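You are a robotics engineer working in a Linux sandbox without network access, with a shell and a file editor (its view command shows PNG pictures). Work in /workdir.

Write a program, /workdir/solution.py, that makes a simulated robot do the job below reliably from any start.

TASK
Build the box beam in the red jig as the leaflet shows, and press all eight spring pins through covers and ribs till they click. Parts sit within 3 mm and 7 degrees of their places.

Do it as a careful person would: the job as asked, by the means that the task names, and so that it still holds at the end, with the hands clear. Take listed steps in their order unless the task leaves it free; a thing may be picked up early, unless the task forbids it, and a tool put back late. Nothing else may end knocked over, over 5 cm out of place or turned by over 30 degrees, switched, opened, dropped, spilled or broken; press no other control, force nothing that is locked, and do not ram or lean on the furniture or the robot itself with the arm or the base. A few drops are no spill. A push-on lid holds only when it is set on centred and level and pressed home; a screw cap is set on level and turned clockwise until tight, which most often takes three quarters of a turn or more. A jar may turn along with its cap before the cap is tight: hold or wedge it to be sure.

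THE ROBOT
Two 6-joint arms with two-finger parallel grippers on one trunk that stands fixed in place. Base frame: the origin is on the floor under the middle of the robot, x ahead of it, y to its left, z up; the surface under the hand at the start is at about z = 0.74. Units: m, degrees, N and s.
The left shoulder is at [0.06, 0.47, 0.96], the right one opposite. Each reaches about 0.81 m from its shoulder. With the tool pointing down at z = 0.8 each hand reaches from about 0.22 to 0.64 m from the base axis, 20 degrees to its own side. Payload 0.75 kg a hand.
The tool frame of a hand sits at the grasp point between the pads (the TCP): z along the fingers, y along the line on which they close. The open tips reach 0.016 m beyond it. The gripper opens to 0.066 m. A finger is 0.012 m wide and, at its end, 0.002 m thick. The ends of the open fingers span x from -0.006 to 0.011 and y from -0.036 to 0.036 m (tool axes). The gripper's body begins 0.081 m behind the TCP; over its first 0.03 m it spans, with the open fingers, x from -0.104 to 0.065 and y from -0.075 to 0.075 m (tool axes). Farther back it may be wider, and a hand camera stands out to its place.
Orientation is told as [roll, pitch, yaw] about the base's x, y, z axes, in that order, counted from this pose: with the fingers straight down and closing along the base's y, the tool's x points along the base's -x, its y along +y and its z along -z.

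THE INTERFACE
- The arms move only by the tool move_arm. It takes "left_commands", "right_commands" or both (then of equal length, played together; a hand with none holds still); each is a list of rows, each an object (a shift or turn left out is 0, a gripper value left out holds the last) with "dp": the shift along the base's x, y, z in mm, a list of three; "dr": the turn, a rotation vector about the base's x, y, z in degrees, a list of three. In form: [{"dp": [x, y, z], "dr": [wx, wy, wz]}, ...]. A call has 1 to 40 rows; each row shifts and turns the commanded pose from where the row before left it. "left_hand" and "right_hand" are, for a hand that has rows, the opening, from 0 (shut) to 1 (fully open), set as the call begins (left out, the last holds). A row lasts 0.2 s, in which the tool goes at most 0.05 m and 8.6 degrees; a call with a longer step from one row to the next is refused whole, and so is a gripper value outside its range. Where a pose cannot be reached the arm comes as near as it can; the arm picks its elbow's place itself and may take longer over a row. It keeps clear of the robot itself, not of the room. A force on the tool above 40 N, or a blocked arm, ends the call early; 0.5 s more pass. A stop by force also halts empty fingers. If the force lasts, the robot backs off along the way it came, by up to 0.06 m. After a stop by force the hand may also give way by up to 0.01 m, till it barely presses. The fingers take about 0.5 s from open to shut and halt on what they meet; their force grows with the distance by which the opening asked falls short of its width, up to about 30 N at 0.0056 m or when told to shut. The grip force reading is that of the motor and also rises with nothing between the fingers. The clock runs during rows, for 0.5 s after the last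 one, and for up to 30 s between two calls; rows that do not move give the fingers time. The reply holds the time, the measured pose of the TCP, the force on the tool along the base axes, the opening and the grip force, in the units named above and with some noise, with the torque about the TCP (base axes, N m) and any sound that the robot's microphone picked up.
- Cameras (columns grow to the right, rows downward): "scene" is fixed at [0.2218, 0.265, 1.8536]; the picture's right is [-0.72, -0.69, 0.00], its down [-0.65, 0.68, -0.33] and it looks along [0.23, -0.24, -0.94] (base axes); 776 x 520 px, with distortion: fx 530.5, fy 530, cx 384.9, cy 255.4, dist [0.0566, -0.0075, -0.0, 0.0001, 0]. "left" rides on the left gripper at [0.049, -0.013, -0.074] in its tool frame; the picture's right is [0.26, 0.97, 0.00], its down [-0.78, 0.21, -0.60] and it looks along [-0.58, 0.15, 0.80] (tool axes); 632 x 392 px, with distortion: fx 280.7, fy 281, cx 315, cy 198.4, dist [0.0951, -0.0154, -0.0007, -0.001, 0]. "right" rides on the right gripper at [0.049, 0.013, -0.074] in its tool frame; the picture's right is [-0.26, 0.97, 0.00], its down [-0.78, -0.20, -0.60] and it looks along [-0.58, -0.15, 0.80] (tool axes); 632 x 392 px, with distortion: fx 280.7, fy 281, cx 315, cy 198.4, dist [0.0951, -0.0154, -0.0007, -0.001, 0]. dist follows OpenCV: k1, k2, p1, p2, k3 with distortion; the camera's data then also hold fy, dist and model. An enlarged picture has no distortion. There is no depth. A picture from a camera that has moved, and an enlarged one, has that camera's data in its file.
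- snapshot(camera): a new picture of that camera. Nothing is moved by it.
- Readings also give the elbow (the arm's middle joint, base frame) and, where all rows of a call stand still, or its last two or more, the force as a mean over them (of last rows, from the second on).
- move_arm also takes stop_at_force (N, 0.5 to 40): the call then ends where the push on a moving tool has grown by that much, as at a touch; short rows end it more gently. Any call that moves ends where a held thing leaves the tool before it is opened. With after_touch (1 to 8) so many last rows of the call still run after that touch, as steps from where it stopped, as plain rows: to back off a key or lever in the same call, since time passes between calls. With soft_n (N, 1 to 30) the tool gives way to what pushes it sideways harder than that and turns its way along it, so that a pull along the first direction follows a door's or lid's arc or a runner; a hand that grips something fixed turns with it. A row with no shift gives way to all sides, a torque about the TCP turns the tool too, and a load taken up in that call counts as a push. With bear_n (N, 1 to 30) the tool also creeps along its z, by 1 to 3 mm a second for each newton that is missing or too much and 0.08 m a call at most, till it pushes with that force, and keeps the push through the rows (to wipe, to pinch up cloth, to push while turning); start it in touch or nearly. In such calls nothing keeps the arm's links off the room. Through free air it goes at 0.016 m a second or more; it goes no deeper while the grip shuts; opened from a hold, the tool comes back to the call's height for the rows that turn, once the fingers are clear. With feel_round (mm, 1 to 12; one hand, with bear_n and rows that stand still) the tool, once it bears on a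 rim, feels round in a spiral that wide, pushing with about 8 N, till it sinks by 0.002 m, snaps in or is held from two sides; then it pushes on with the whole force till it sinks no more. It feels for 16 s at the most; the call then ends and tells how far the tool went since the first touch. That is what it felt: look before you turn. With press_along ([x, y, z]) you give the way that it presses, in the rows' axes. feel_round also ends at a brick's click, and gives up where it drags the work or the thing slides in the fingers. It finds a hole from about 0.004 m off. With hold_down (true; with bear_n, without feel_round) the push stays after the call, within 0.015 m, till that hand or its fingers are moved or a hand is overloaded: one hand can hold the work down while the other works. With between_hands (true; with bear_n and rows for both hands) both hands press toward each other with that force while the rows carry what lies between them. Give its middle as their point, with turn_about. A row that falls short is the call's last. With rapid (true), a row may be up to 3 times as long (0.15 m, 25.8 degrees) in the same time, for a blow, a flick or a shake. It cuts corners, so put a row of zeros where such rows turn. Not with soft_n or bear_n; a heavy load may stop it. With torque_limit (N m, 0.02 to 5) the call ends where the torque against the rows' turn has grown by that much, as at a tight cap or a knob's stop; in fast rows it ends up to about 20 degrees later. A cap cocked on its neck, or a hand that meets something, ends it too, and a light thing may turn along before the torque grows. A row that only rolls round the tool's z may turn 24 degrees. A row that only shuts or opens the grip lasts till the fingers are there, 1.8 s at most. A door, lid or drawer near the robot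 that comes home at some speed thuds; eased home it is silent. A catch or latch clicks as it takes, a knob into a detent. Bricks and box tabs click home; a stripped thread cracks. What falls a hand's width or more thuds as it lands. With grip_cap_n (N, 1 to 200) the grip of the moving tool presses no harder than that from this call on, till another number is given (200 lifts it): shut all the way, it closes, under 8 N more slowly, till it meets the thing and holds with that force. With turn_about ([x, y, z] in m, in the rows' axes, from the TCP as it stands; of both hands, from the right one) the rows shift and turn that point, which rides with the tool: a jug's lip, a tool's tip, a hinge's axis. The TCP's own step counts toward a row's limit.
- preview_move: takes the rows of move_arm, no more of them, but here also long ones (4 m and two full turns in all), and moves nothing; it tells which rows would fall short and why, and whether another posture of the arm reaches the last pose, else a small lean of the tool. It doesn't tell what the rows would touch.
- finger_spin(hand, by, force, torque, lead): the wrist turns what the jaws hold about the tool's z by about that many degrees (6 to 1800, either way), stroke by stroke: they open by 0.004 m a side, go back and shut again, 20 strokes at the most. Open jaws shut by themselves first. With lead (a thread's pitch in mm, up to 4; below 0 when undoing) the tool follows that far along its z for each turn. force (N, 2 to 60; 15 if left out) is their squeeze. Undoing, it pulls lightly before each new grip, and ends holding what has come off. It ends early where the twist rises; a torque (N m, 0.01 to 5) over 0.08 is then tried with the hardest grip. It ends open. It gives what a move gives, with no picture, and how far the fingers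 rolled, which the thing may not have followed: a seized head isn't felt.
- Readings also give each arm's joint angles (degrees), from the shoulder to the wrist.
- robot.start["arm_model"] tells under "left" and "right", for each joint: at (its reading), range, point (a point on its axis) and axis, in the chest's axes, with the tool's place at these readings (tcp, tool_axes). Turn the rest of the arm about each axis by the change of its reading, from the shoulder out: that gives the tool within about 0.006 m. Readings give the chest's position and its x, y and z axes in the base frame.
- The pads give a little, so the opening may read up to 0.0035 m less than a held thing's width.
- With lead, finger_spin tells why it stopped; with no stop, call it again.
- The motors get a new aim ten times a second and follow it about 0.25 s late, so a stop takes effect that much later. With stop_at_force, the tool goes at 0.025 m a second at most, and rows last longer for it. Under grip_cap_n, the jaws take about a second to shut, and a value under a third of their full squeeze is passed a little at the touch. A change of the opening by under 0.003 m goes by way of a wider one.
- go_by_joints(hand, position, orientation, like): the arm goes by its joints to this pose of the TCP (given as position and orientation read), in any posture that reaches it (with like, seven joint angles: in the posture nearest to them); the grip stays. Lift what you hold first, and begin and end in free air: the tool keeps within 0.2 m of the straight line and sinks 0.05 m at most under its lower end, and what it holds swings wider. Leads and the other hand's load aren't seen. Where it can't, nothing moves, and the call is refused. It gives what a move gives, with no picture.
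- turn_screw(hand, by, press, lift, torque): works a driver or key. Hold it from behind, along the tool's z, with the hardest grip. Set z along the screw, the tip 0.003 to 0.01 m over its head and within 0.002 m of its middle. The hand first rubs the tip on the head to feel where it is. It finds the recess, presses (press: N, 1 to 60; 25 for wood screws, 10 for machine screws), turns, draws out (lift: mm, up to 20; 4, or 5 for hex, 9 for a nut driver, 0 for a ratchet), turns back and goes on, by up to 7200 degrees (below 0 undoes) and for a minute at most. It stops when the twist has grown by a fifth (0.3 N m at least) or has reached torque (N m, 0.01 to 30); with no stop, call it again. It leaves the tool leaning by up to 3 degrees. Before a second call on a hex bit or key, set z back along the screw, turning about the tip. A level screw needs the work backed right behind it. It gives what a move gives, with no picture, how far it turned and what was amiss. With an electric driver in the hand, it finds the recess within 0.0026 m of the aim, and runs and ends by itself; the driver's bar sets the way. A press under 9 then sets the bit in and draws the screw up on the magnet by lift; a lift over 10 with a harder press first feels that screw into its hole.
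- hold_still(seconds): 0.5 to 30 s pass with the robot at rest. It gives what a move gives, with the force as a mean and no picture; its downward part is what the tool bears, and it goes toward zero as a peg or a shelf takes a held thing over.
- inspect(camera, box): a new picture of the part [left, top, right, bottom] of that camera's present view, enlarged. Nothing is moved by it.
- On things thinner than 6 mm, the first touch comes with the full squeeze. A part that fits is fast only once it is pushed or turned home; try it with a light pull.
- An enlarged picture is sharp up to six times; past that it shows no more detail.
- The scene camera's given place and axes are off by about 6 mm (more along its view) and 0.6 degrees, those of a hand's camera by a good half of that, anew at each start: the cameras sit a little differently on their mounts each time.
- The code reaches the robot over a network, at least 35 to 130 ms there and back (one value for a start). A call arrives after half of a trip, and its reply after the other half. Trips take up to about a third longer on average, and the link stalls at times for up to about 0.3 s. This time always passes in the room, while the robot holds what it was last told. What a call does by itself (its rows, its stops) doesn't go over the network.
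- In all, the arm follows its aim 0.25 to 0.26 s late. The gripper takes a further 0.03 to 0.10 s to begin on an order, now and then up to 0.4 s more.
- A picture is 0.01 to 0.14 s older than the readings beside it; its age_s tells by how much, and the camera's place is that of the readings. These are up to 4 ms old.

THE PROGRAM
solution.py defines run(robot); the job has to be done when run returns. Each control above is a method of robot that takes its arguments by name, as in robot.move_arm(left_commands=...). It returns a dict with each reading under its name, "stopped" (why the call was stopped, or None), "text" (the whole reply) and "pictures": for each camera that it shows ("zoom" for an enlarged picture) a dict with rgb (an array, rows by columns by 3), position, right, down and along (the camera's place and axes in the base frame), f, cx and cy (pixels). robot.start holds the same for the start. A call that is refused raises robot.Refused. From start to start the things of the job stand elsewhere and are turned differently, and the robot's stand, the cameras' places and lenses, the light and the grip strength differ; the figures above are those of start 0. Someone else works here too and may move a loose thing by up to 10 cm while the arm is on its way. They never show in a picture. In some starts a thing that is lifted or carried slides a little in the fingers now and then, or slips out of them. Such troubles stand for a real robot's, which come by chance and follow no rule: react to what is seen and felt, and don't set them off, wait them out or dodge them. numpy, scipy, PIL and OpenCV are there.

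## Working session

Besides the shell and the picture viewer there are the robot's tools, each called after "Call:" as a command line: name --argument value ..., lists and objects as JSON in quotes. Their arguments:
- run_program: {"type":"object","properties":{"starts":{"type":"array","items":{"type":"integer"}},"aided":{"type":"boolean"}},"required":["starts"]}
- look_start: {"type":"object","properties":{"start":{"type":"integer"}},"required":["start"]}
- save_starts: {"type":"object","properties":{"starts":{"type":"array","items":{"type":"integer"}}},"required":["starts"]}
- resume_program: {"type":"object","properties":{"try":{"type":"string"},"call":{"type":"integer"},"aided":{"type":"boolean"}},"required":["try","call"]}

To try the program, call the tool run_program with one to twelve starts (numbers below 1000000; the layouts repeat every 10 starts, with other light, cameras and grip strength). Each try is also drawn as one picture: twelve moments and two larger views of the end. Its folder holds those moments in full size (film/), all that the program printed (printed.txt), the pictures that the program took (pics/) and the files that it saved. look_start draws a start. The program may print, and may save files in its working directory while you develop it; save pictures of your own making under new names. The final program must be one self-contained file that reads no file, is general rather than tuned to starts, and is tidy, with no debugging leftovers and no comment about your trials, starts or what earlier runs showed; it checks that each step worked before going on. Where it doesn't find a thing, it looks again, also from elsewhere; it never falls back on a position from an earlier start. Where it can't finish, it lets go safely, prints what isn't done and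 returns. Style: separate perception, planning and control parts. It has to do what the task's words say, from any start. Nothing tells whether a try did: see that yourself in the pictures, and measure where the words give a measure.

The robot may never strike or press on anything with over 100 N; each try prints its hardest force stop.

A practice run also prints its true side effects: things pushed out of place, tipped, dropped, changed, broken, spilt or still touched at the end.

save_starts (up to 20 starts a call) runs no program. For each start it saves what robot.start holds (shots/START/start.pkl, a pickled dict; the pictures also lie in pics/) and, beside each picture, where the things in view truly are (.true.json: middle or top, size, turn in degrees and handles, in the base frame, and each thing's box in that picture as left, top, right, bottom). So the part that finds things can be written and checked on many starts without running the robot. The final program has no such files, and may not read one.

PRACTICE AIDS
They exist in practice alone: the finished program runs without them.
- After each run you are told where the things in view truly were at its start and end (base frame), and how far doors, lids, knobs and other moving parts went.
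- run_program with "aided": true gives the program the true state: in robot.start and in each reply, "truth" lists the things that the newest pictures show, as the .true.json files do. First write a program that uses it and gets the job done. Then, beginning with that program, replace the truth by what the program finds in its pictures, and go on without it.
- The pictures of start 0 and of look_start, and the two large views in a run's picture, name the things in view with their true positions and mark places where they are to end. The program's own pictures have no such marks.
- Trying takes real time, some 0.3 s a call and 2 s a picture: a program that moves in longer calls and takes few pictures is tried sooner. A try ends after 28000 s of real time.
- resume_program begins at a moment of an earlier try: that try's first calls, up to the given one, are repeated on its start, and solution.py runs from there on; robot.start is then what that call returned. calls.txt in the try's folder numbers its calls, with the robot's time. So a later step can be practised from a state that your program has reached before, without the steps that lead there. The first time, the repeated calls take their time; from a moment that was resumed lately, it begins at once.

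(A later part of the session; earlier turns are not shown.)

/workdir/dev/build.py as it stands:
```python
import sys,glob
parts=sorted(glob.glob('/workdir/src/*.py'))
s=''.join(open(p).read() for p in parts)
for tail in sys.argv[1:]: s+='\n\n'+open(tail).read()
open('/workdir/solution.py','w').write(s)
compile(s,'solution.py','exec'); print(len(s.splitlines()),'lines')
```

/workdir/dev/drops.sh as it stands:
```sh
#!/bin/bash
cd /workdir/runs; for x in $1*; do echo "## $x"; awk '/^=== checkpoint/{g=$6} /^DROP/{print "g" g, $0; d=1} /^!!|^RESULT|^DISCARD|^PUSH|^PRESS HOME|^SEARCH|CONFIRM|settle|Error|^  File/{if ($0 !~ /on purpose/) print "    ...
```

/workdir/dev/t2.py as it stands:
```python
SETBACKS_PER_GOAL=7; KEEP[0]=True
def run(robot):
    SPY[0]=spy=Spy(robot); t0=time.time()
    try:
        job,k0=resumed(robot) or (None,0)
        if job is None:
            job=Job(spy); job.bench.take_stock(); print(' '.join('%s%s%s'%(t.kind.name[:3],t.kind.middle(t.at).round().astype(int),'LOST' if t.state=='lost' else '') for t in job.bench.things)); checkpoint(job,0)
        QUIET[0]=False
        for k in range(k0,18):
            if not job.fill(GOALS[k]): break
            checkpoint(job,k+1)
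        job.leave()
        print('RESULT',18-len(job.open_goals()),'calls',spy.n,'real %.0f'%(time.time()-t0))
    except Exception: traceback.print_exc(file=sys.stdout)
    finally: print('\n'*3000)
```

Call:
run_program --starts '[80,87,82,85]' --aided true

```text
start 80: the program ran to its end; ended at 1900 s after 923 calls; force stops 0; side effects: none; picture: runs/046_start80/film.png
truly, at the start (base frame, m): notched channel middle [0.418, 0.064, 0.763], turned -90.0 degrees; flanged rib middle [0.489, 0.151, 0.759], turned -4.0 degrees; flanged rib middle [0.442, 0.263, 0.759], turned -121.0 degrees; flanged rib middle [0.501, 0.557, 0.759], turned -164.0 degrees; flanged rib middle [0.336, 0.299, 0.759], turned 74.0 degrees; baffle plate middle [0.595, 0.43, 0.779], turned -90.0 degrees; baffle plate middle [0.595, 0.39, 0.779], turned -90.0 degrees; baffle plate middle [0.595, 0.35, 0.779], turned -90.0 degrees; hat cover middle [0.352, -0.183, 0.748], turned -13.0 degrees; hat cover middle [0.468, -0.162, 0.748], turned -97.0 degrees; spring pin middle [0.413, -0.269, 0.746], turned -16.0 degrees; spring pin middle [0.327, 0.208, 0.746], turned 57.0 degrees; spring pin middle [0.601, -0.31, 0.746], turned 121.0 degrees; spring pin middle [0.369, -0.1, 0.746], turned -81.0 degrees; spring pin middle [0.478, -0.28, 0.746], turned -67.0 degrees; spring pin middle [0.474, 0.043, 0.746], turned 170.0 degrees
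truly, at the end (base frame, m): notched channel middle [0.555, 0.11, 0.773], turned -90.0 degrees; flanged rib middle [0.555, 0.077, 0.771], turned -90.0 degrees; flanged rib middle [0.555, 0.143, 0.771], turned 90.0 degrees; flanged rib middle [0.555, 0.015, 0.771], turned 90.0 degrees; flanged rib middle [0.555, 0.204, 0.771], turned -90.0 degrees; baffle plate middle [0.386, 0.096, 0.741], turned -88.0 degrees; baffle plate middle [0.575, 0.284, 0.754], turned 88.0 degrees; baffle plate middle [0.562, 0.238, 0.799], turned -90.0 degrees; hat cover middle [0.352, -0.183, 0.748], turned -13.0 degrees; hat cover middle [0.468, -0.162, 0.748], turned -97.0 degrees; spring pin middle [0.413, -0.269, 0.746], turned -16.0 degrees; spring pin middle [0.327, 0.208, 0.746], turned 57.0 degrees; spring pin middle [0.601, -0.31, 0.746], turned 121.0 degrees; spring pin middle [0.369, -0.1, 0.746], turned -81.0 degrees; spring pin middle [0.478, -0.28, 0.746], turned -67.0 degrees; spring pin middle [0.474, 0.043, 0.746], turned 170.0 degrees

start 87: the program ran to its end; ended at 1561 s after 619 calls; force stops 0; side effects: none; picture: runs/046_start87/film.png
truly, at the start (base frame, m): notched channel middle [0.375, -0.029, 0.763], turned -98.0 degrees; flanged rib middle [0.527, 0.137, 0.759], turned 7.0 degrees; flanged rib middle [0.565, 0.305, 0.759], turned -76.0 degrees; flanged rib middle [0.511, 0.253, 0.759], turned -78.0 degrees; flanged rib middle [0.431, 0.302, 0.759], turned -103.0 degrees; baffle plate middle [0.595, 0.23, 0.779], turned -90.0 degrees; baffle plate middle [0.595, 0.19, 0.779], turned -90.0 degrees; baffle plate middle [0.595, 0.15, 0.779], turned -90.0 degrees; hat cover middle [0.382, -0.383, 0.748], turned -84.0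 degrees; hat cover middle [0.457, -0.34, 0.748], turned -86.0 degrees; spring pin middle [0.366, -0.258, 0.746], turned 22.0 degrees; spring pin middle [0.479, -0.065, 0.749], turned -92.0 degrees; spring pin middle [0.319, -0.203, 0.746], turned 7.0 degrees; spring pin middle [0.529, -0.278, 0.746], turned -114.0 degrees; spring pin middle [0.627, -0.214, 0.748], turned -85.0 degrees; spring pin middle [0.78, -0.43, 0.746], turned 29.0 degrees
truly, at the end (base frame, m): notched channel middle [0.555, -0.09, 0.773], turned -90.0 degrees; flanged rib middle [0.554, 0.025, 0.781], turned -29.0 degrees; flanged rib middle [0.555, -0.057, 0.771], turned 90.0 degrees; flanged rib middle [0.514, 0.252, 0.749], turned -72.0 degrees; flanged rib middle [0.399, 0.326, 0.767], turned -88.0 degrees; baffle plate middle [0.595, 0.23, 0.779], turned -90.0 degrees; baffle plate middle [0.595, 0.19, 0.779], turned -90.0 degrees; baffle plate middle [0.595, 0.15, 0.779], turned -90.0 degrees; hat cover middle [0.382, -0.383, 0.748], turned -84.0 degrees; hat cover middle [0.457, -0.34, 0.748], turned -86.0 degrees; spring pin middle [0.366, -0.258, 0.746], turned 22.0 degrees; spring pin middle [0.479, -0.065, 0.749], turned -92.0 degrees; spring pin middle [0.319, -0.203, 0.746], turned 7.0 degrees; spring pin middle [0.529, -0.278, 0.746], turned -114.0 degrees; spring pin middle [0.627, -0.214, 0.748], turned -85.0 degrees; spring pin middle [0.323, 0.157, 0.746], turned 112.0 degrees

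start 82: the program ran to its end; ended at 865 s after 394 calls; force stops 0; side effects: none; picture: runs/046_start82/film.png
truly, at the start (base frame, m): notched channel middle [0.361, 0.056, 0.763], turned -92.0 degrees; flanged rib middle [0.353, 0.348, 0.759], turned 74.0 degrees; flanged rib middle [0.272, 0.064, 0.759], turned -168.0 degrees; flanged rib middle [0.282, 0.24, 0.759], turned -38.0 degrees; flanged rib middle [0.409, 0.283, 0.759], turned 154.0 degrees; baffle plate middle [0.545, 0.28, 0.779], turned -90.0 degrees; baffle plate middle [0.545, 0.24, 0.779], turned -90.0 degrees; baffle plate middle [0.545, 0.2, 0.779], turned -90.0 degrees; hat cover middle [0.331, -0.393, 0.748], turned 42.0 degrees; hat cover middle [0.443, -0.352, 0.748], turned -96.0 degrees; spring pin middle [0.581, -0.224, 0.746], turned -110.0 degrees; spring pin middle [0.688, -0.272, 0.746], turned -158.0 degrees; spring pin middle [0.583, -0.359, 0.746], turned 164.0 degrees; spring pin middle [0.39, -0.145, 0.746], turned -93.0 degrees; spring pin middle [0.603, -0.076, 0.746], turned -159.0 degrees; spring pin middle [0.354, -0.239, 0.746], turned -173.0 degrees
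truly, at the end (base frame, m): notched channel middle [0.505, -0.04, 0.773], turned -90.0 degrees; flanged rib middle [0.508, 0.049, 0.782], turned -75.0 degrees; flanged rib middle [0.355, 0.323, 0.759], turned -89.0 degrees; flanged rib middle [0.302, 0.243, 0.759], turned 61.0 degrees; flanged rib middle [0.506, -0.007, 0.771], turned 89.0 degrees; baffle plate middle [0.545, 0.28, 0.779], turned -90.0 degrees; baffle plate middle [0.545, 0.24, 0.779], turned -90.0 degrees; baffle plate middle [0.545, 0.2, 0.779], turned -90.0 degrees; hat cover middle [0.331, -0.393, 0.748], turned 42.0 degrees; hat cover middle [0.443, -0.352, 0.748], turned -96.0 degrees; spring pin middle [0.581, -0.224, 0.746], turned -110.0 degrees; spring pin middle [0.688, -0.272, 0.746], turned -158.0 degrees; spring pin middle [0.582, -0.394, 0.746], turned 168.0 degrees; spring pin middle [0.39, -0.145, 0.746], turned -93.0 degrees; spring pin middle [0.294, -0.288, 0.746], turned 17.0 degrees; spring pin middle [0.354, -0.239, 0.746], turned -173.0 degrees

start 85: the program ran to its end; ended at 1217 s after 561 calls; force stops 0; side effects: none; picture: runs/046_start85/film.png
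truly, at the start (base frame, m): notched channel middle [0.378, -0.001, 0.763], turned 94.0 degrees; flanged rib middle [0.364, 0.207, 0.759], turned -17.0 degrees; flanged rib middle [0.375, 0.382, 0.759], turned 89.0 degrees; flanged rib middle [0.458, 0.429, 0.759], turned -146.0 degrees; flanged rib middle [0.666, 0.227, 0.759], turned -126.0 degrees; baffle plate middle [0.545, 0.38, 0.779], turned -90.0 degrees; baffle plate middle [0.545, 0.34, 0.779], turned -90.0 degrees; baffle plate middle [0.545, 0.3, 0.779], turned -90.0 degrees; hat cover middle [0.36, -0.292, 0.748], turned 118.0 degrees; hat cover middle [0.493, -0.366, 0.748], turned -8.0 degrees; spring pin middle [0.627, -0.06, 0.746], turned -172.0 degrees; spring pin middle [0.625, 0.085, 0.746], turned -41.0 degrees; spring pin middle [0.27, 0.052, 0.746], turned 42.0 degrees; spring pin middle [0.407, -0.194, 0.746], turned 87.0 degrees; spring pin middle [0.673, -0.129, 0.746], turned 168.0 degrees; spring pin middle [0.442, -0.119, 0.746], turned -159.0 degrees
truly, at the end (base frame, m): notched channel middle [0.505, 0.06, 0.773], turned 90.0 degrees; flanged rib middle [0.337, 0.11, 0.759], turned -88.0 degrees; flanged rib middle [0.505, 0.154, 0.771], turned -90.0 degrees; flanged rib middle [0.505, 0.093, 0.771], turned 90.0 degrees; flanged rib middle [0.505, 0.027, 0.771], turned -90.0 degrees; baffle plate middle [0.545, 0.38, 0.779], turned -90.0 degrees; baffle plate middle [0.545, 0.34, 0.779], turned -90.0 degrees; baffle plate middle [0.545, 0.3, 0.779], turned -90.0 degrees; hat cover middle [0.36, -0.292, 0.748], turned 118.0 degrees; hat cover middle [0.493, -0.366, 0.748], turned -8.0 degrees; spring pin middle [0.627, -0.06, 0.746], turned -172.0 degrees; spring pin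 middle [0.314, 0.287, 0.746], turned 163.0 degrees; spring pin middle [0.27, 0.052, 0.746], turned 42.0 degrees; spring pin middle [0.407, -0.194, 0.746], turned 87.0 degrees; spring pin middle [0.673, -0.129, 0.746], turned 168.0 degrees; spring pin middle [0.442, -0.119, 0.746], turned -159.0 degrees
```

```bash
cd /workdir; dev/drops.sh 046 | awk '{k=$0; gsub(/\[[0-9]+\]/,"",k); if (k!=p) print; p=k}' | cut -c1-135 | head -230
```

```text
## 046_start80
 SEARCH ['rib']
 PUSH pin [636. -222. 746.] by right t22H way [-2. -39. 0.]
 PUSH pin [638. -225. 746.] by right t22H way [-1. -39. 0.]
 SEARCH ['rib']
 PUSH pin [636. 46. 746.] by left t43H way [26. 53. 0.]
 SEARCH ['rib']
g0) DROP channel lineup at [558.4 122.7 817.1]
 SEARCH ['rib']
 [170] settle channel perched [554.8 123.0 786.2] up [-0.0 -0.0 -1.0] TRUE[0.8 2.0 6.2]
 PUSH channel [555. 123. 786.] by left t12H way [14. 7. 0.]
 !! [171] the left arm's move ended early: stopped in row 5 (left hand): the held thing left the tool
 SEARCH ['rib']
 PUSH channel [555. 123. 786.] by left t12H way [-7. -15. 0.]
 SEARCH ['rib']
 [209] settle channel perched [554.4 123.0 785.8] up [0.0 0.0 -1.0] TRUE[0.4 2.0 5.8]
 PUSH channel [554. 123. 786.] by left t12L way [0. -16. 0.]
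 [211] settle channel perched [556.2 120.8 780.5] up [-0.0 0.0 1.0] TRUE[2.2 -0.2 0.5]
g1) DROP rib travel at [442.4 542.8 858.3]
 SEARCH ['rib']
g2) DROP rib lineup at [557.2 205.2 834.2]
 SEARCH ['rib']
 [315] settle rib perched [557.9 204.3 771.0] up [0.0 -0.0 1.0] TRUE[2.9 -0.7 -0.0]
 [317] settle rib perched [558.3 204.3 770.8] up [0.0 0.0 1.0] TRUE[3.3 -0.7 -0.2]
 [317] CONFIRM rib True
g3) DROP rib travel at [489.7 483.1 873.2]
 SEARCH ['rib']
 [404] settle rib loose [415.3 665.6 747.3] up [-1.0 -0.0 0.0] TRUE[2.3 -0.4 -1.7]
g4) DROP rib travel at [415.1 241.0 879.3]
g5) DROP baffle travel at [553.2 242.0 873.5]
 SEARCH ['baffle']
 !! [601] the baffle is held up, 14 mm short
 !! [637] the baffle is not seen in its place
 !! [679] the baffle has slid in the fingers
 !! [730] the baffle is held up, 11 mm short
 !! [776] the baffle is held up, 12 mm short
 !! [814] the baffle is held up, 13 mm short
 !! [912] the baffle is held up, 12 mm short
 DISCARD baffle
 RESULT 5 calls 923 real 1387
## 046_start82
 PUSH pin [584. -353. 747.] by right t0L way [4. -59. 0.]
 PUSH pin [585. -353. 746.] by right t0H way [7. -59. 0.]
g1) DROP rib travel at [394.0 208.9 860.7]
g2) DROP rib travel at [494.9 58.8 871.8]
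 SEARCH ['rib']
 !! [230] the rib has slid in the fingers
 DISCARD rib
 RESULT 2 calls 394 real 504
## 046_start85
 !! [50] the pin is not where it was
g1) DROP rib travel at [403.4 188.9 883.2]
g2) DROP rib lineup at [513.1 152.6 827.9]
 SEARCH ['rib']
 [188] settle rib perched [512.4 150.0 770.5] up [0.1 -0.0 1.0] TRUE[7.4 -5.0 -0.5]
 [190] settle rib perched [512.8 149.3 770.3] up [0.1 -0.0 1.0] TRUE[7.8 -5.7 -0.7]
 [190] CONFIRM rib True
 !! [221] the rib is held up, 14 mm short
g3) DROP rib travel at [498.0 24.6 862.4]
 SEARCH ['rib']
 !! [311] the fingers shut to 56 mm on the rib
 !! [341] the left arm's move ended early: stopped in row 4 (left hand): the arm was blocked
 !! [343] the rib is not seen in the fingers
 DISCARD rib
 SEARCH ['rib']
 !! [411] the fingers shut to 55 mm on the rib
 !! [442] the rib has slid in the fingers
 !! [474] the rib is held up, 38 mm short
 !! [500] the rib is held up, 37 mm short
 !! [516] the rib is held up, 38 mm short
 !! [547] the rib is held up, 37 mm short
 DISCARD rib
 RESULT 3 calls 561 real 723
## 046_start87
 PUSH pin [783. -428. 746.] by right t49L way [-13. 23. 0.]
g1) DROP rib travel at [495.7 -37.8 855.2]
 !! [141] the fingers shut to 11 mm on the rib
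 !! [223] the left arm's move ended early: stopped in row 7 (left hand): the held thing left the tool
g2) DROP rib travel at [539.5 6.3 908.9]
 SEARCH ['rib']
 !! [315] the fingers shut to 59 mm on the rib
 !! [316] the left arm's move ended early: stopped in row 7 (left hand): the held thing left the tool
 SEARCH ['rib']
 !! [428] the rib has slid in the fingers
 !! [515] the rib is not seen in the fingers
 DISCARD rib
 SEARCH ['rib', 'rib']
 [567] settle rib perched [403.9 329.1 763.2] up [-0.1 -1.0 0.2] TRUE[3.9 2.1 -3.8]
 [571] settle rib perched [404.4 326.3 764.9] up [-0.1 -1.0 0.2] TRUE[4.4 -0.7 -2.1]
 [571] CONFIRM rib True
 !! [602] the rib has slid in the fingers
 DISCARD rib
 RESULT 2 calls 619 real 893
```

```bash
cd /workdir && python3 dev/build.py && wc -l solution.py src/*.py && ls runs | tail -20 && cat dev/drops.sh && cat dev/brief.sh
```

```text
2853 lines
  2853 solution.py
   212 src/a_geometry.py
   188 src/b_shapes.py
   295 src/c1_fitting.py
   229 src/c2_survey.py
   191 src/d_kinematics.py
   662 src/e_planning.py
   257 src/f_arm.py
   303 src/g_cell.py
   359 src/h_skills.py
   157 src/i_job.py
  5706 total
041_start53
041_start54
041_start57
042_start60
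042_start61
042_start62
042_start66
043_start63
043_start65
043_start68
043_start69
044_start70
044_start71
044_start74
044_start77
045_start71
046_start80
046_start82
046_start85
046_start87
#!/bin/bash
cd /workdir/runs; for x in $1*; do echo "## $x"; awk '/^=== checkpoint/{g=$6} /^DROP/{print "g" g, $0; d=1} /^!!|^RESULT|^DISCARD|^PUSH|^PRESS HOME|^SEARCH|CONFIRM|settle|Error|^  File/{if ($0 !~ /on purpose/) print "   ", $0}' $x/printed.txt | sed 's/  */ /g; s/\[ /[/g; s/; the commanded.*//; s/(the readings.*//' | cut -c1-150; done
#!/bin/bash
# brief.sh [run]: setbacks and results
cd /workdir/runs; d=${1:-$(ls -d [0-9]* | tail -1)}; for x in ${d%%_*}*; do echo "## $x"; awk '/^=== checkpoint/{g=$6} /^!!|^RESULT|^DISCARD|^PUSH|^PRESS HOME|^SEARCH|thud|Error|^  File/{print "g" g, $0}' $x/printed.txt | sed 's/  */ /g; s/\[ /[/g; s/; the commanded.*//; s/(the readings.*//' | cut -c1-170; done
```

```bash
cd /workdir && cat src/i_job.py
```

```text
# ======================================================================================
# THE JOB
# ======================================================================================

GOALS = ([Goal(CHANNEL, np.eye(4), 13)]
         + [Goal(RIB, level_pose((x, 0, 2), yaw), 44) for x, yaw in ((33, 0), (95, 180), (-33, 180), (-95, 0))]
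         + [Goal(BAFFLE, pose((x, 0, 2)), 44) for x in (128, 0, -128)]
         + [Goal(COVER, pose((x, 0, 40)), 28) for x in (64, -64)]
         + [Goal(PIN, pose((half * x, y, 30.3)), 11.7) for half in (1, -1) for y in (-16.5, 16.5) for x in (94, 34)])
STEPS_PER_GOAL, SETBACKS_PER_GOAL = 70, 14


class Job:
    """Fills the goals in the leaflet's order. Each step is chosen afresh from what is known of the bench."""

    def __init__(self, robot):
        self.bench = Bench(robot)
        self.hands, self.models = Hands(self.bench), [arm.model for arm in self.bench.arms]
        self.at_hand = None

    def open_goals(self):
        return GOALS[len(self.bench.of(None, "set")):]

    def channel(self):
        """The channel's pose in the jig, which leaves it a little play."""
        seat = shifted(self.bench.of(JIG)[0].at, 10 * Z)
        for placed in self.bench.of(CHANNEL, "set"):
            at = max((placed.at @ twin for twin in CHANNEL.twins), key=lambda at: at[:3, 0] @ seat[:3, 0])
            return nudged(seat, np.clip(gap(seat, at), -CHANNEL_PLAY, CHANNEL_PLAY))
        return seat

    def goals_before(self, thing):
        return list(itertools.takewhile(lambda goal: goal.kind is not thing.kind, self.open_goals()))

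    def planner(self, thing):
        earlier = self.goals_before(thing)
        return Planner(self.models, self.open_goals()[len(earlier)], earlier, self.channel(),
                       self.bench.obstacles(thing), self.bench.table_edge)

    def must_move(self, thing):
        """Whether a part whose turn hasn't come is in the way, or would be hard to get at once the beam has grown."""
        bench, channel = self.bench, self.channel()
        shape, at = self.open_goals()[0].filled(channel)
        if thing.state == "perched" or Room([(thing.kind.shape, thing.at)]).clearance(shape, at, 2) < 2:
            return True
        built = [(other.kind.shape, other.at) for other in bench.of(None, "fixed", "set")]
        later = Room(built + [goal.filled(channel) for goal in self.goals_before(thing)])
        if thing.kind is BAFFLE or thing.failures + thing.pushes > 9:
            return False
        cost = taking_cost(self.models, thing.kind, thing.at, later, HARD_TAKING)
        if EASY_TAKING < cost <= HARD_TAKING:
            return taking_cost(self.models, thing.kind, thing.at, bench.room(thing), cost) < cost - 2
        return cost > HARD_TAKING

    def take(self, things):
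        """Picks up the easiest of these parts, or pushes it free if that is hard or has failed. Else gives False."""
        moves = [(self.planner(thing).from_table(thing.at, thing.failures), thing) for thing in things]
        moves.sort(key=lambda pair: pair[0].rank() + 2 * pair[1].failures if pair[0] else 99 + pair[1].failures)
        for move, thing in moves:
            self.at_hand = thing
            cost = move.taking_cost if move and thing.failures % 4 < 3 else np.inf
            hard = cost > EASY_TAKING if thing.state == "loose" and thing.pushes < 3 else np.isinf(cost)
            push = hard and freeing_push(self.models, thing.kind, thing.at, self.bench.room(thing),
                                         self.bench.table_edge, thing.failures % 3 + max(thing.pushes - 3, 0))
            if push and push.cost() + 2 < cost:
                self.hands.push(thing, push)
            elif move:
                self.hands.pick_up(thing, move)
            if push or move:
                return True
        return False

    def deliver(self, arm):
        """Takes a held part to its goal, to the other hand, or to a better place on the table."""
        thing = self.at_hand = arm.load
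        planner = self.planner(thing)
        move = planner.from_hand(arm.model, thing.held_grasp())
        if move is None:
            self.hands.discard(arm)
            self.bench.survey()
        elif move.final:
            self.hands.build_in(arm, planner.goal, move.destination)
        elif move.taker:
            self.hands.hand_over(arm, move)
        else:
            self.hands.set_down(arm, move.destination)

    def advance(self):
        """Takes the next step toward the first open goal."""
        bench, goal = self.bench, self.open_goals()[0]
        home = goal.poses(self.channel())[0]
        for arm in bench.arms:
            if arm.load:
                return self.deliver(arm)
        for thing in bench.of(PIN, "perched"):
            if goal.kind is PIN and (sunk(thing.at, home) or stands_in_hole(thing.at, home) and thing.failures % 4 < 3):
                self.at_hand = thing
                return self.hands.press_home(thing, home)
        for thing in bench.of(None, "perched", "loose"):
            if thing.kind is not goal.kind and self.must_move(thing) and self.take([thing]):
                return
        things = bench.of(goal.kind, "perched") or bench.of(goal.kind, "loose")
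        if not things:
            raise Setback(f"no {goal.kind.name} is to be seen")
        if not self.take(things):
            for thing in things:
                bench.refute(thing)
            raise Setback(f"no hand gets at the {goal.kind.name}")

    def recover(self):
        """After a setback: gets the hands clear, and looks over the table again unless a part is still held."""
        if self.at_hand:
            self.at_hand.failures += 1
        for arm in self.bench.arms:
            if not arm.parked:
                self.hands.back_off(arm)
        if not self.bench.of(None, "held"):
            self.bench.survey()

    def fill(self, goal):
        """Works at a goal; tells whether it got filled."""
        step, setbacks = self.advance, 0
        for _ in range(STEPS_PER_GOAL):
            try:
                step()
                step = self.advance
            except (Setback, ValueError, cv2.error) as setback:
                print(setback)
                step, setbacks = self.recover, setbacks + 1
            if goal not in self.open_goals() or setbacks > SETBACKS_PER_GOAL:
                break
        return goal not in self.open_goals()

    def leave(self):
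        """Lays down whatever is held, and takes the hands away."""
        for arm in self.bench.arms:
            if arm.load:
                self.hands.back_off(arm)
            if arm.load:
                self.hands.discard(arm)
        self.bench.park(*self.bench.arms)


def run(robot):
    job = Job(robot)
    try:
        job.bench.take_stock()
        for goal in GOALS:
            if not job.fill(goal):
                break
        job.leave()
    except Setback as setback:
        print(setback)
    missing = [goal.kind.name for goal in job.open_goals()]
    print("Not done: " + ", ".join(missing) if missing else "The beam is built and all eight pins are home.")
```

```bash
cd /workdir && cat src/g_cell.py
```

```text
# ======================================================================================
# CONTROL: what is known of the table, and how the robot looks for it
# ======================================================================================

SURVEYED = np.array([200, -680]), np.array([900, 680])
SEARCHED = [np.array([x, side * y, TABLE]) for side in (-1, 1)
            for x, y in ((400, 110), (650, 110), (720, 350), (560, 520), (400, 350))]


class Thing:
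    """A thing on the bench. It is loose on the table, held, set in the beam, perched on something, fixed, or lost.

    Its haunts are the poses that it may fall into if it slips: where it was taken from, and where it was going.
    """

    def __init__(self, kind, at, state="loose"):
        self.kind, self.at, self.state = kind, at, state
        self.in_hand, self.grasp, self.haunts = None, None, []
        self.failures, self.pushes, self.sighted = 0, 0, False

    def lies(self):
        return self.state not in ("held", "lost")

    def settle(self, at):
        """Takes a pose that a hand's camera has found."""
        self.at, self.state, self.sighted = self.kind.tidy(at), "loose" if self.kind.lies_flat(at) else "perched", True

    def held_grasp(self):
        return Grasp(inverse(self.in_hand), self.grasp.point, self.grasp.width, 0, self.grasp.fine)

    def slip_doubt(self, tool, slide, swing, side):
        """Doubt about a held part, which may slide and swing between the pads, but only a little across them."""
        lever = -(tool @ self.in_hand)[:3, :3] @ self.grasp.point
        return doubt((slide, side / 3 + 0.1, slide), (side, swing, side), tool, lever)


def covered(view, things):
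    """The pixels that these things take up."""
    taken = np.zeros(view.seen.shape, bool)
    for thing in filter(Thing.lies, things):
        rim = 1 if thing.state == "loose" else 7
        taken |= cv2.dilate(silhouette(view, thing.kind.shape, thing.at), np.ones((rim, rim))) > 0
    return taken


class Bench:
    """The two arms, the cameras, and the things that they have found."""

    def __init__(self, robot):
        self.robot = robot
        self.arms = [Arm(robot, "left"), Arm(robot, "right")]
        self.things, self.table_edge, self.refuted = [], 290.0, []
        self.scene = View(robot.start["pictures"]["scene"])

    def of(self, kind, *states):
        """The things of a kind, or of any if it is None, that are in one of the states, or in any if none is named."""
        return [thing for thing in self.things
                if kind in (None, thing.kind) and thing.state in (states or (thing.state,))]

    def shapes(self, *left_out):
        return [(thing.kind.shape, thing.at) for thing in self.things if thing not in left_out and thing.lies()]

    def obstacles(self, *left_out):
        return self.shapes(*left_out) + [(PLATFORM, np.eye(4))]

    def room(self, *left_out):
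        return Room(self.obstacles(*left_out))

    def other(self, arm):
        return self.arms[arm is self.arms[0]]

    def room_for(self, arm):
        other = self.other(arm)
        return Room(self.obstacles() + [(shape, other.tool @ at) for shape, at in other.carried()])

    def park(self, *arms):
        for arm in arms:
            arm.park(self.room_for(arm))

    def summon(self, side):
        """The arm of that side, once the other is out of its way."""
        arm = self.arms[side == "right"]
        self.park(self.other(arm))
        return arm

    def look_at(self, target, slope, earlier_views=()):
        """A hand's picture of a place from about that many degrees above the table, from a new side if it can be."""
        sights = [unit(target - view.camera[:3, 3]) for view in earlier_views]

        def dislike(sight):
            repeats = sum(max(4 - angle_between(sight, earlier) / 10, 0) for earlier in sights)
            return ((90 - angle_between(sight, -Z) - slope) / 20) ** 2 + repeats

        for arm in sorted(self.arms, key=lambda arm: np.linalg.norm(target - arm.linkage.shoulder) + 250 * arm.parked):
            tool = best_view(arm.model, target, (170, 230, 310), self.room(), dislike)
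            if tool is not None:
                self.summon(arm.side).travel(tool, self.room(), FULL_OPENING)
                return arm.look()
        return None

    def recognise(self, view, thing):
        """Takes the pose of a thing that lies about from a hand's picture; tells whether it was there."""
        kind, screens = thing.kind, self.shapes(thing)
        if thing.state == "perched":
            fit = likeliest_fit([view], kind, thing.at, [doubt(1, 1.5), doubt(3, 6)], screens)
        else:
            fit = resting_fit(view, kind, thing.at, screens)
        there = fit.shows(kind, thing.at)
        if there:
            thing.at = kind.tidy(fit.at)
        doubtful = not fit.shows(kind) or thing.state == "loose" and buried(kind, fit.at, screens) > 4
        return kind in PLATES and doubtful and self.find_leaning(view, thing, kind.middle(thing.at), 70) or there

    def refute(self, thing):
        """Gives a thing up for lost; only a hand's camera may find it in the same place again."""
        thing.state = "lost"
        self.refuted.append((thing.kind, thing.at))

    def seen_place(self, view, place):
        """Where a pose in the beam lies for this picture's arm, going by the jig and by what is built."""
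        marks = [thing for thing in self.of(JIG) + self.of(None, "set") if thing.kind is not PIN]
        screens = [(thing.kind.shape, thing.at)
                   for thing in self.of(None, "held", "loose", "perched") + self.of(PIN, "set")]
        beam = joined([(thing.kind.shape, inverse(place) @ thing.at) for thing in marks])
        fit = fit_shape([view], beam, place, doubt(1.5, 0.3), screens)
        return fit.at if fit.shows(JIG) else place

    def true_up(self, view, place):
        """The view, with its camera moved so that the beam round that place is seen where it is."""
        view.camera = place @ inverse(self.seen_place(view, place)) @ view.camera
        return view

    def scene_views(self, low, high):
        """Enlarged pictures of the scene camera that cover a patch of the table."""
        grid = np.stack(np.meshgrid(*(np.arange(a, b, 20.0) for a, b in zip(low, high)), [TABLE]), -1).reshape(-1, 3)
        pixels = self.scene.project(grid)
        pixels = pixels[self.scene.shows(pixels)]
        distance = np.linalg.norm(np.median(grid, axis=0) - self.scene.camera[:3, 3])
        size = self.scene.size * min(0.8 * self.scene.f / distance, 1.0)
        views = []
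        while len(pixels):
            corner = np.clip(pixels[pixels[:, 0].argmin()] - 20, 0, None)
            corner[1] = pixels[pixels[:, 0] < corner[0] + size[0] - 20, 1].min() - 20
            corner = np.clip(corner, 0, self.scene.size - size)
            box = np.r_[corner, corner + size].astype(int).tolist()
            views.append(View(self.robot.inspect(camera="scene", box=box)["pictures"]["zoom"], self.scene.camera))
            first = np.where(corner > 0, corner + 8, -1)
            last = np.where(corner + size < self.scene.size - 1, corner + size - 8, 1e4)
            pixels = pixels[~((pixels > first) & (pixels < last)).all(1)]
        return views

    def calibrate(self, jig):
        """Each hand looks at the jig and at its own fingers from several sides. Gives the jig's true pose."""
        calibration = Calibration([arm.model for arm in self.arms], jig)
        for arm in self.arms:
            outward = 1 if arm.side == "left" else -1
            for tilt, swing, roll, opening in ((5, 0, 0, 66), (25, -40, -60, 50), (35, 0, -140, 66),
                                               (45, 25, 120, 36), (20, 45, 70, 66), (30, -35, 160, 50)):
                target = calibration.jig()[:3, 3] + 50 * outward * Y
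                tool = viewpoint(arm.model, target, 230, tilt, outward * swing, outward * roll)
                arm.travel(tool, self.room(), opening)
                view = arm.look()
                view.camera, view.screens = np.eye(4), []
                fit = fit_shape([view], fingers_shape(arm.width), arm.model.told_fingers, doubt(4.5, 0.35))
                if fit.support > 0.5:
                    calibration.see_fingers(arm.model, fit)
                view.camera, view.screens = arm.model.camera(arm.q), [(fingers_shape(arm.width), arm.tool)]
                spread = calibration.expected_doubt(arm.model, arm.q)
                fit = fit_shape([view], JIG.shape, calibration.jig(), spread, tries=10)
                if fit.support > 0.5:
                    calibration.see_jig(arm.model, arm.q, inverse(view.camera) @ fit.at, fit.spread)
            self.park(arm)
        return calibration.jig()

    def close_views(self, places):
        """The hands' pictures of some places on the table, each with its place; they are taken only when asked for."""
        for place in places:
            view = self.look_at(np.r_[place[:2], TABLE], 70)
            if view is not None:
                yield view, place

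    def find_jig(self, top):
        """The jig's rough pose: in this top view or, failing that, in a picture of a hand's camera."""
        close_tops = (from_above(view, place, 300) for view, place in self.close_views(SEARCHED))
        for view in itertools.chain([top], close_tops):
            for fit in find_resting(view, self.unexplained(view, colour_masks(view), JIG), JIG):
                return fit.at
        raise Setback("the jig is not to be seen")

    def take_stock(self):
        """Finds the jig, calibrates arms and scene camera on it, and finds everything else."""
        self.park(*self.arms)
        views = self.scene_views(*SURVEYED)
        top = top_view(views, *SURVEYED, 0.8)
        self.add_leaflet(top, colour_masks(top))
        rough_jig = self.find_jig(top)
        seen = fit_shape([top], JIG.shape, rough_jig, doubt((8, 8, 12), (0.1, 0.1, 1))).at
        jig = self.calibrate(rough_jig)
        self.scene.camera = shifted(self.scene.camera, (TABLE - seen[2, 3]) * Z)
        self.scene.camera = jig @ inverse(level_pose((*seen[:2, 3], TABLE), yaw_of(seen))) @ self.scene.camera
        for view in views:
            view.camera = self.scene.camera
        self.things = []
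        self.first_survey(top_view(views, *SURVEYED, 0.8), jig)
        self.search()

    def add_leaflet(self, top, masks):
        leaflet = find_leaflet(top, masks)
        if leaflet is not None:
            self.things.append(Thing(LEAFLET, leaflet, "fixed"))

    def unexplained(self, view, masks, kind):
        """The pixels of a kind's colour that no known thing takes up. Things may lie on the jig, pins on anything."""
        others = [thing for thing in self.things
                  if (thing.kind in (LEAFLET, PIN) if kind is PIN else thing.kind is not JIG)]
        return masks[kind.colour] & ~covered(view, others)

    def first_survey(self, top, jig):
        masks = colour_masks(top)
        self.table_edge = find_table_edge(top)
        self.add_leaflet(top, masks)
        self.things.append(Thing(JIG, jig, "fixed"))
        for fit in find_resting(top, self.unexplained(top, masks, PIN_STAND), PIN_STAND)[:1]:
            self.things.append(Thing(PIN_STAND, fit.at, "fixed"))
        for fit in find_resting(top, self.unexplained(top, masks, FULL_RACK), FULL_RACK)[:1]:
            self.things += [Thing(RACK, fit.at, "fixed")] + [Thing(BAFFLE, fit.at @ slot) for slot in RACK_SLOTS]
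        for kind in (CHANNEL, RIB, BAFFLE, COVER, PIN):
            self.things += [Thing(kind, np.eye(4), "lost") for _ in range(kind.count - len(self.of(kind)))]
        self.find_lost(top, masks)

    def find_lost(self, view, masks, refuted=()):
        """Gives the lost things the places at which the picture shows things of their kind, but for refuted ones.

        A thing keeps the pose that a hand's camera has found if the picture agrees with it.
        """
        for kind in (CHANNEL, RIB, BAFFLE, COVER, PIN):
            for rests in (kind.rests[:1], kind.rests[1:]):
                if not (rests and self.of(kind, "lost")):
                    continue
                for fit in find_resting(view, self.unexplained(view, masks, kind), kind, rests, self.shapes()):
                    lost, clear = self.of(kind, "lost"), fit.merit > (0.38 if kind is PIN else 0.52)
                    taken = [at for other, at in refuted if other is kind]
                    taken += [thing.at for thing in self.of(kind) if thing.lies()]
                    if lost and clear and not any(kind.overlap(fit.at, at) for at in taken):
                        thing = min(lost, key=lambda thing: kind.apart(thing.at, fit.at))
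                        thing.state, thing.sighted = "loose", thing.sighted and kind.resemble(thing.at, fit.at)
                        thing.at = thing.at if thing.sighted else kind.tidy(fit.at)

    def find_leaning(self, view, thing, place, reach):
        """Tries poses other than a thing's rests: its haunts, near its last pose, and where its colour is left over."""
        kind, screens = thing.kind, self.shapes(thing)
        others = [other for other in self.of(kind) + self.of(LEAFLET) + self.of(RACK) if other is not thing]
        fits = [likeliest_fit([view], kind, at, [doubt(1, 1.5), doubt(4, 6)], screens) for at in thing.haunts]
        if kind in PLATES:
            top = from_above(view, place, reach)
            left_over = colour_masks(top)[kind.colour] & ~covered(top, others)
            fallen = shifted(thing.at, buried(kind, thing.at, screens) * Z)
            guesses = kind.flips(thing.at) + [fallen] + colour_guesses(top, left_over, kind)
            fits += [leaning_fit(view, kind, guess, screens) for guess in guesses]
        taken = [other.at for other in others if other.kind is kind and other.lies()]
        fits = [fit for fit in fits if fit.points > 60 and not any(kind.overlap(fit.at, at) for at in taken)]
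        fit = max(fits, key=lambda fit: fit.merit, default=None)
        if fit and fit.merit > 0.48:
            thing.settle(fit.at)
            return True
        return False

    def confirm(self, thing, first):
        """A thing in an odd pose is easily mistaken. Tells whether a look from another side bears the first one out."""
        kind, middle = thing.kind, thing.kind.middle(thing.at)
        second = self.look_at(middle, 50, [first])
        if second is None:
            return True
        spreads = [doubt(2, turns, lever=thing.at[:3, 3] - middle) + doubt_along(middle - first.camera[:3, 3], depth)
                   for turns, depth in ((3, 3), (8, 10))]
        fit = likeliest_fit([second], kind, thing.at, spreads, self.shapes(thing))
        if fit.shows(kind):
            thing.settle(fit.at)
        return fit.shows(kind)

    def survey(self):
        """Finds the loose things anew, but for the baffles, which stand nearly edge-on to the scene camera."""
        self.park(*self.arms)
        top = top_view(self.scene_views(*SURVEYED), *SURVEYED, 0.8)
        for thing in self.of(None, "loose"):
            if thing.kind is not BAFFLE:
                thing.state = "lost"
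        self.find_lost(top, colour_masks(top), self.refuted)
        self.search()

    def search(self):
        """Looks for the lost things with the hands' cameras: where they may have fallen, then all over the table."""
        traces = [thing.kind.middle(at) for thing in self.of(None, "lost") for at in [thing.at] + thing.haunts]
        places = [trace for trace in traces if trace[2] > TABLE - 10] + SEARCHED
        for view, place in self.close_views(itertools.takewhile(lambda _: self.of(None, "lost"), places)):
            top = from_above(view, place, 200)
            self.find_lost(top, colour_masks(top))
            for thing in self.of(None, "lost"):
                trace = thing.at
                if self.find_leaning(view, thing, place, 200) and not self.confirm(thing, view):
                    thing.at, thing.state = trace, "lost"
```

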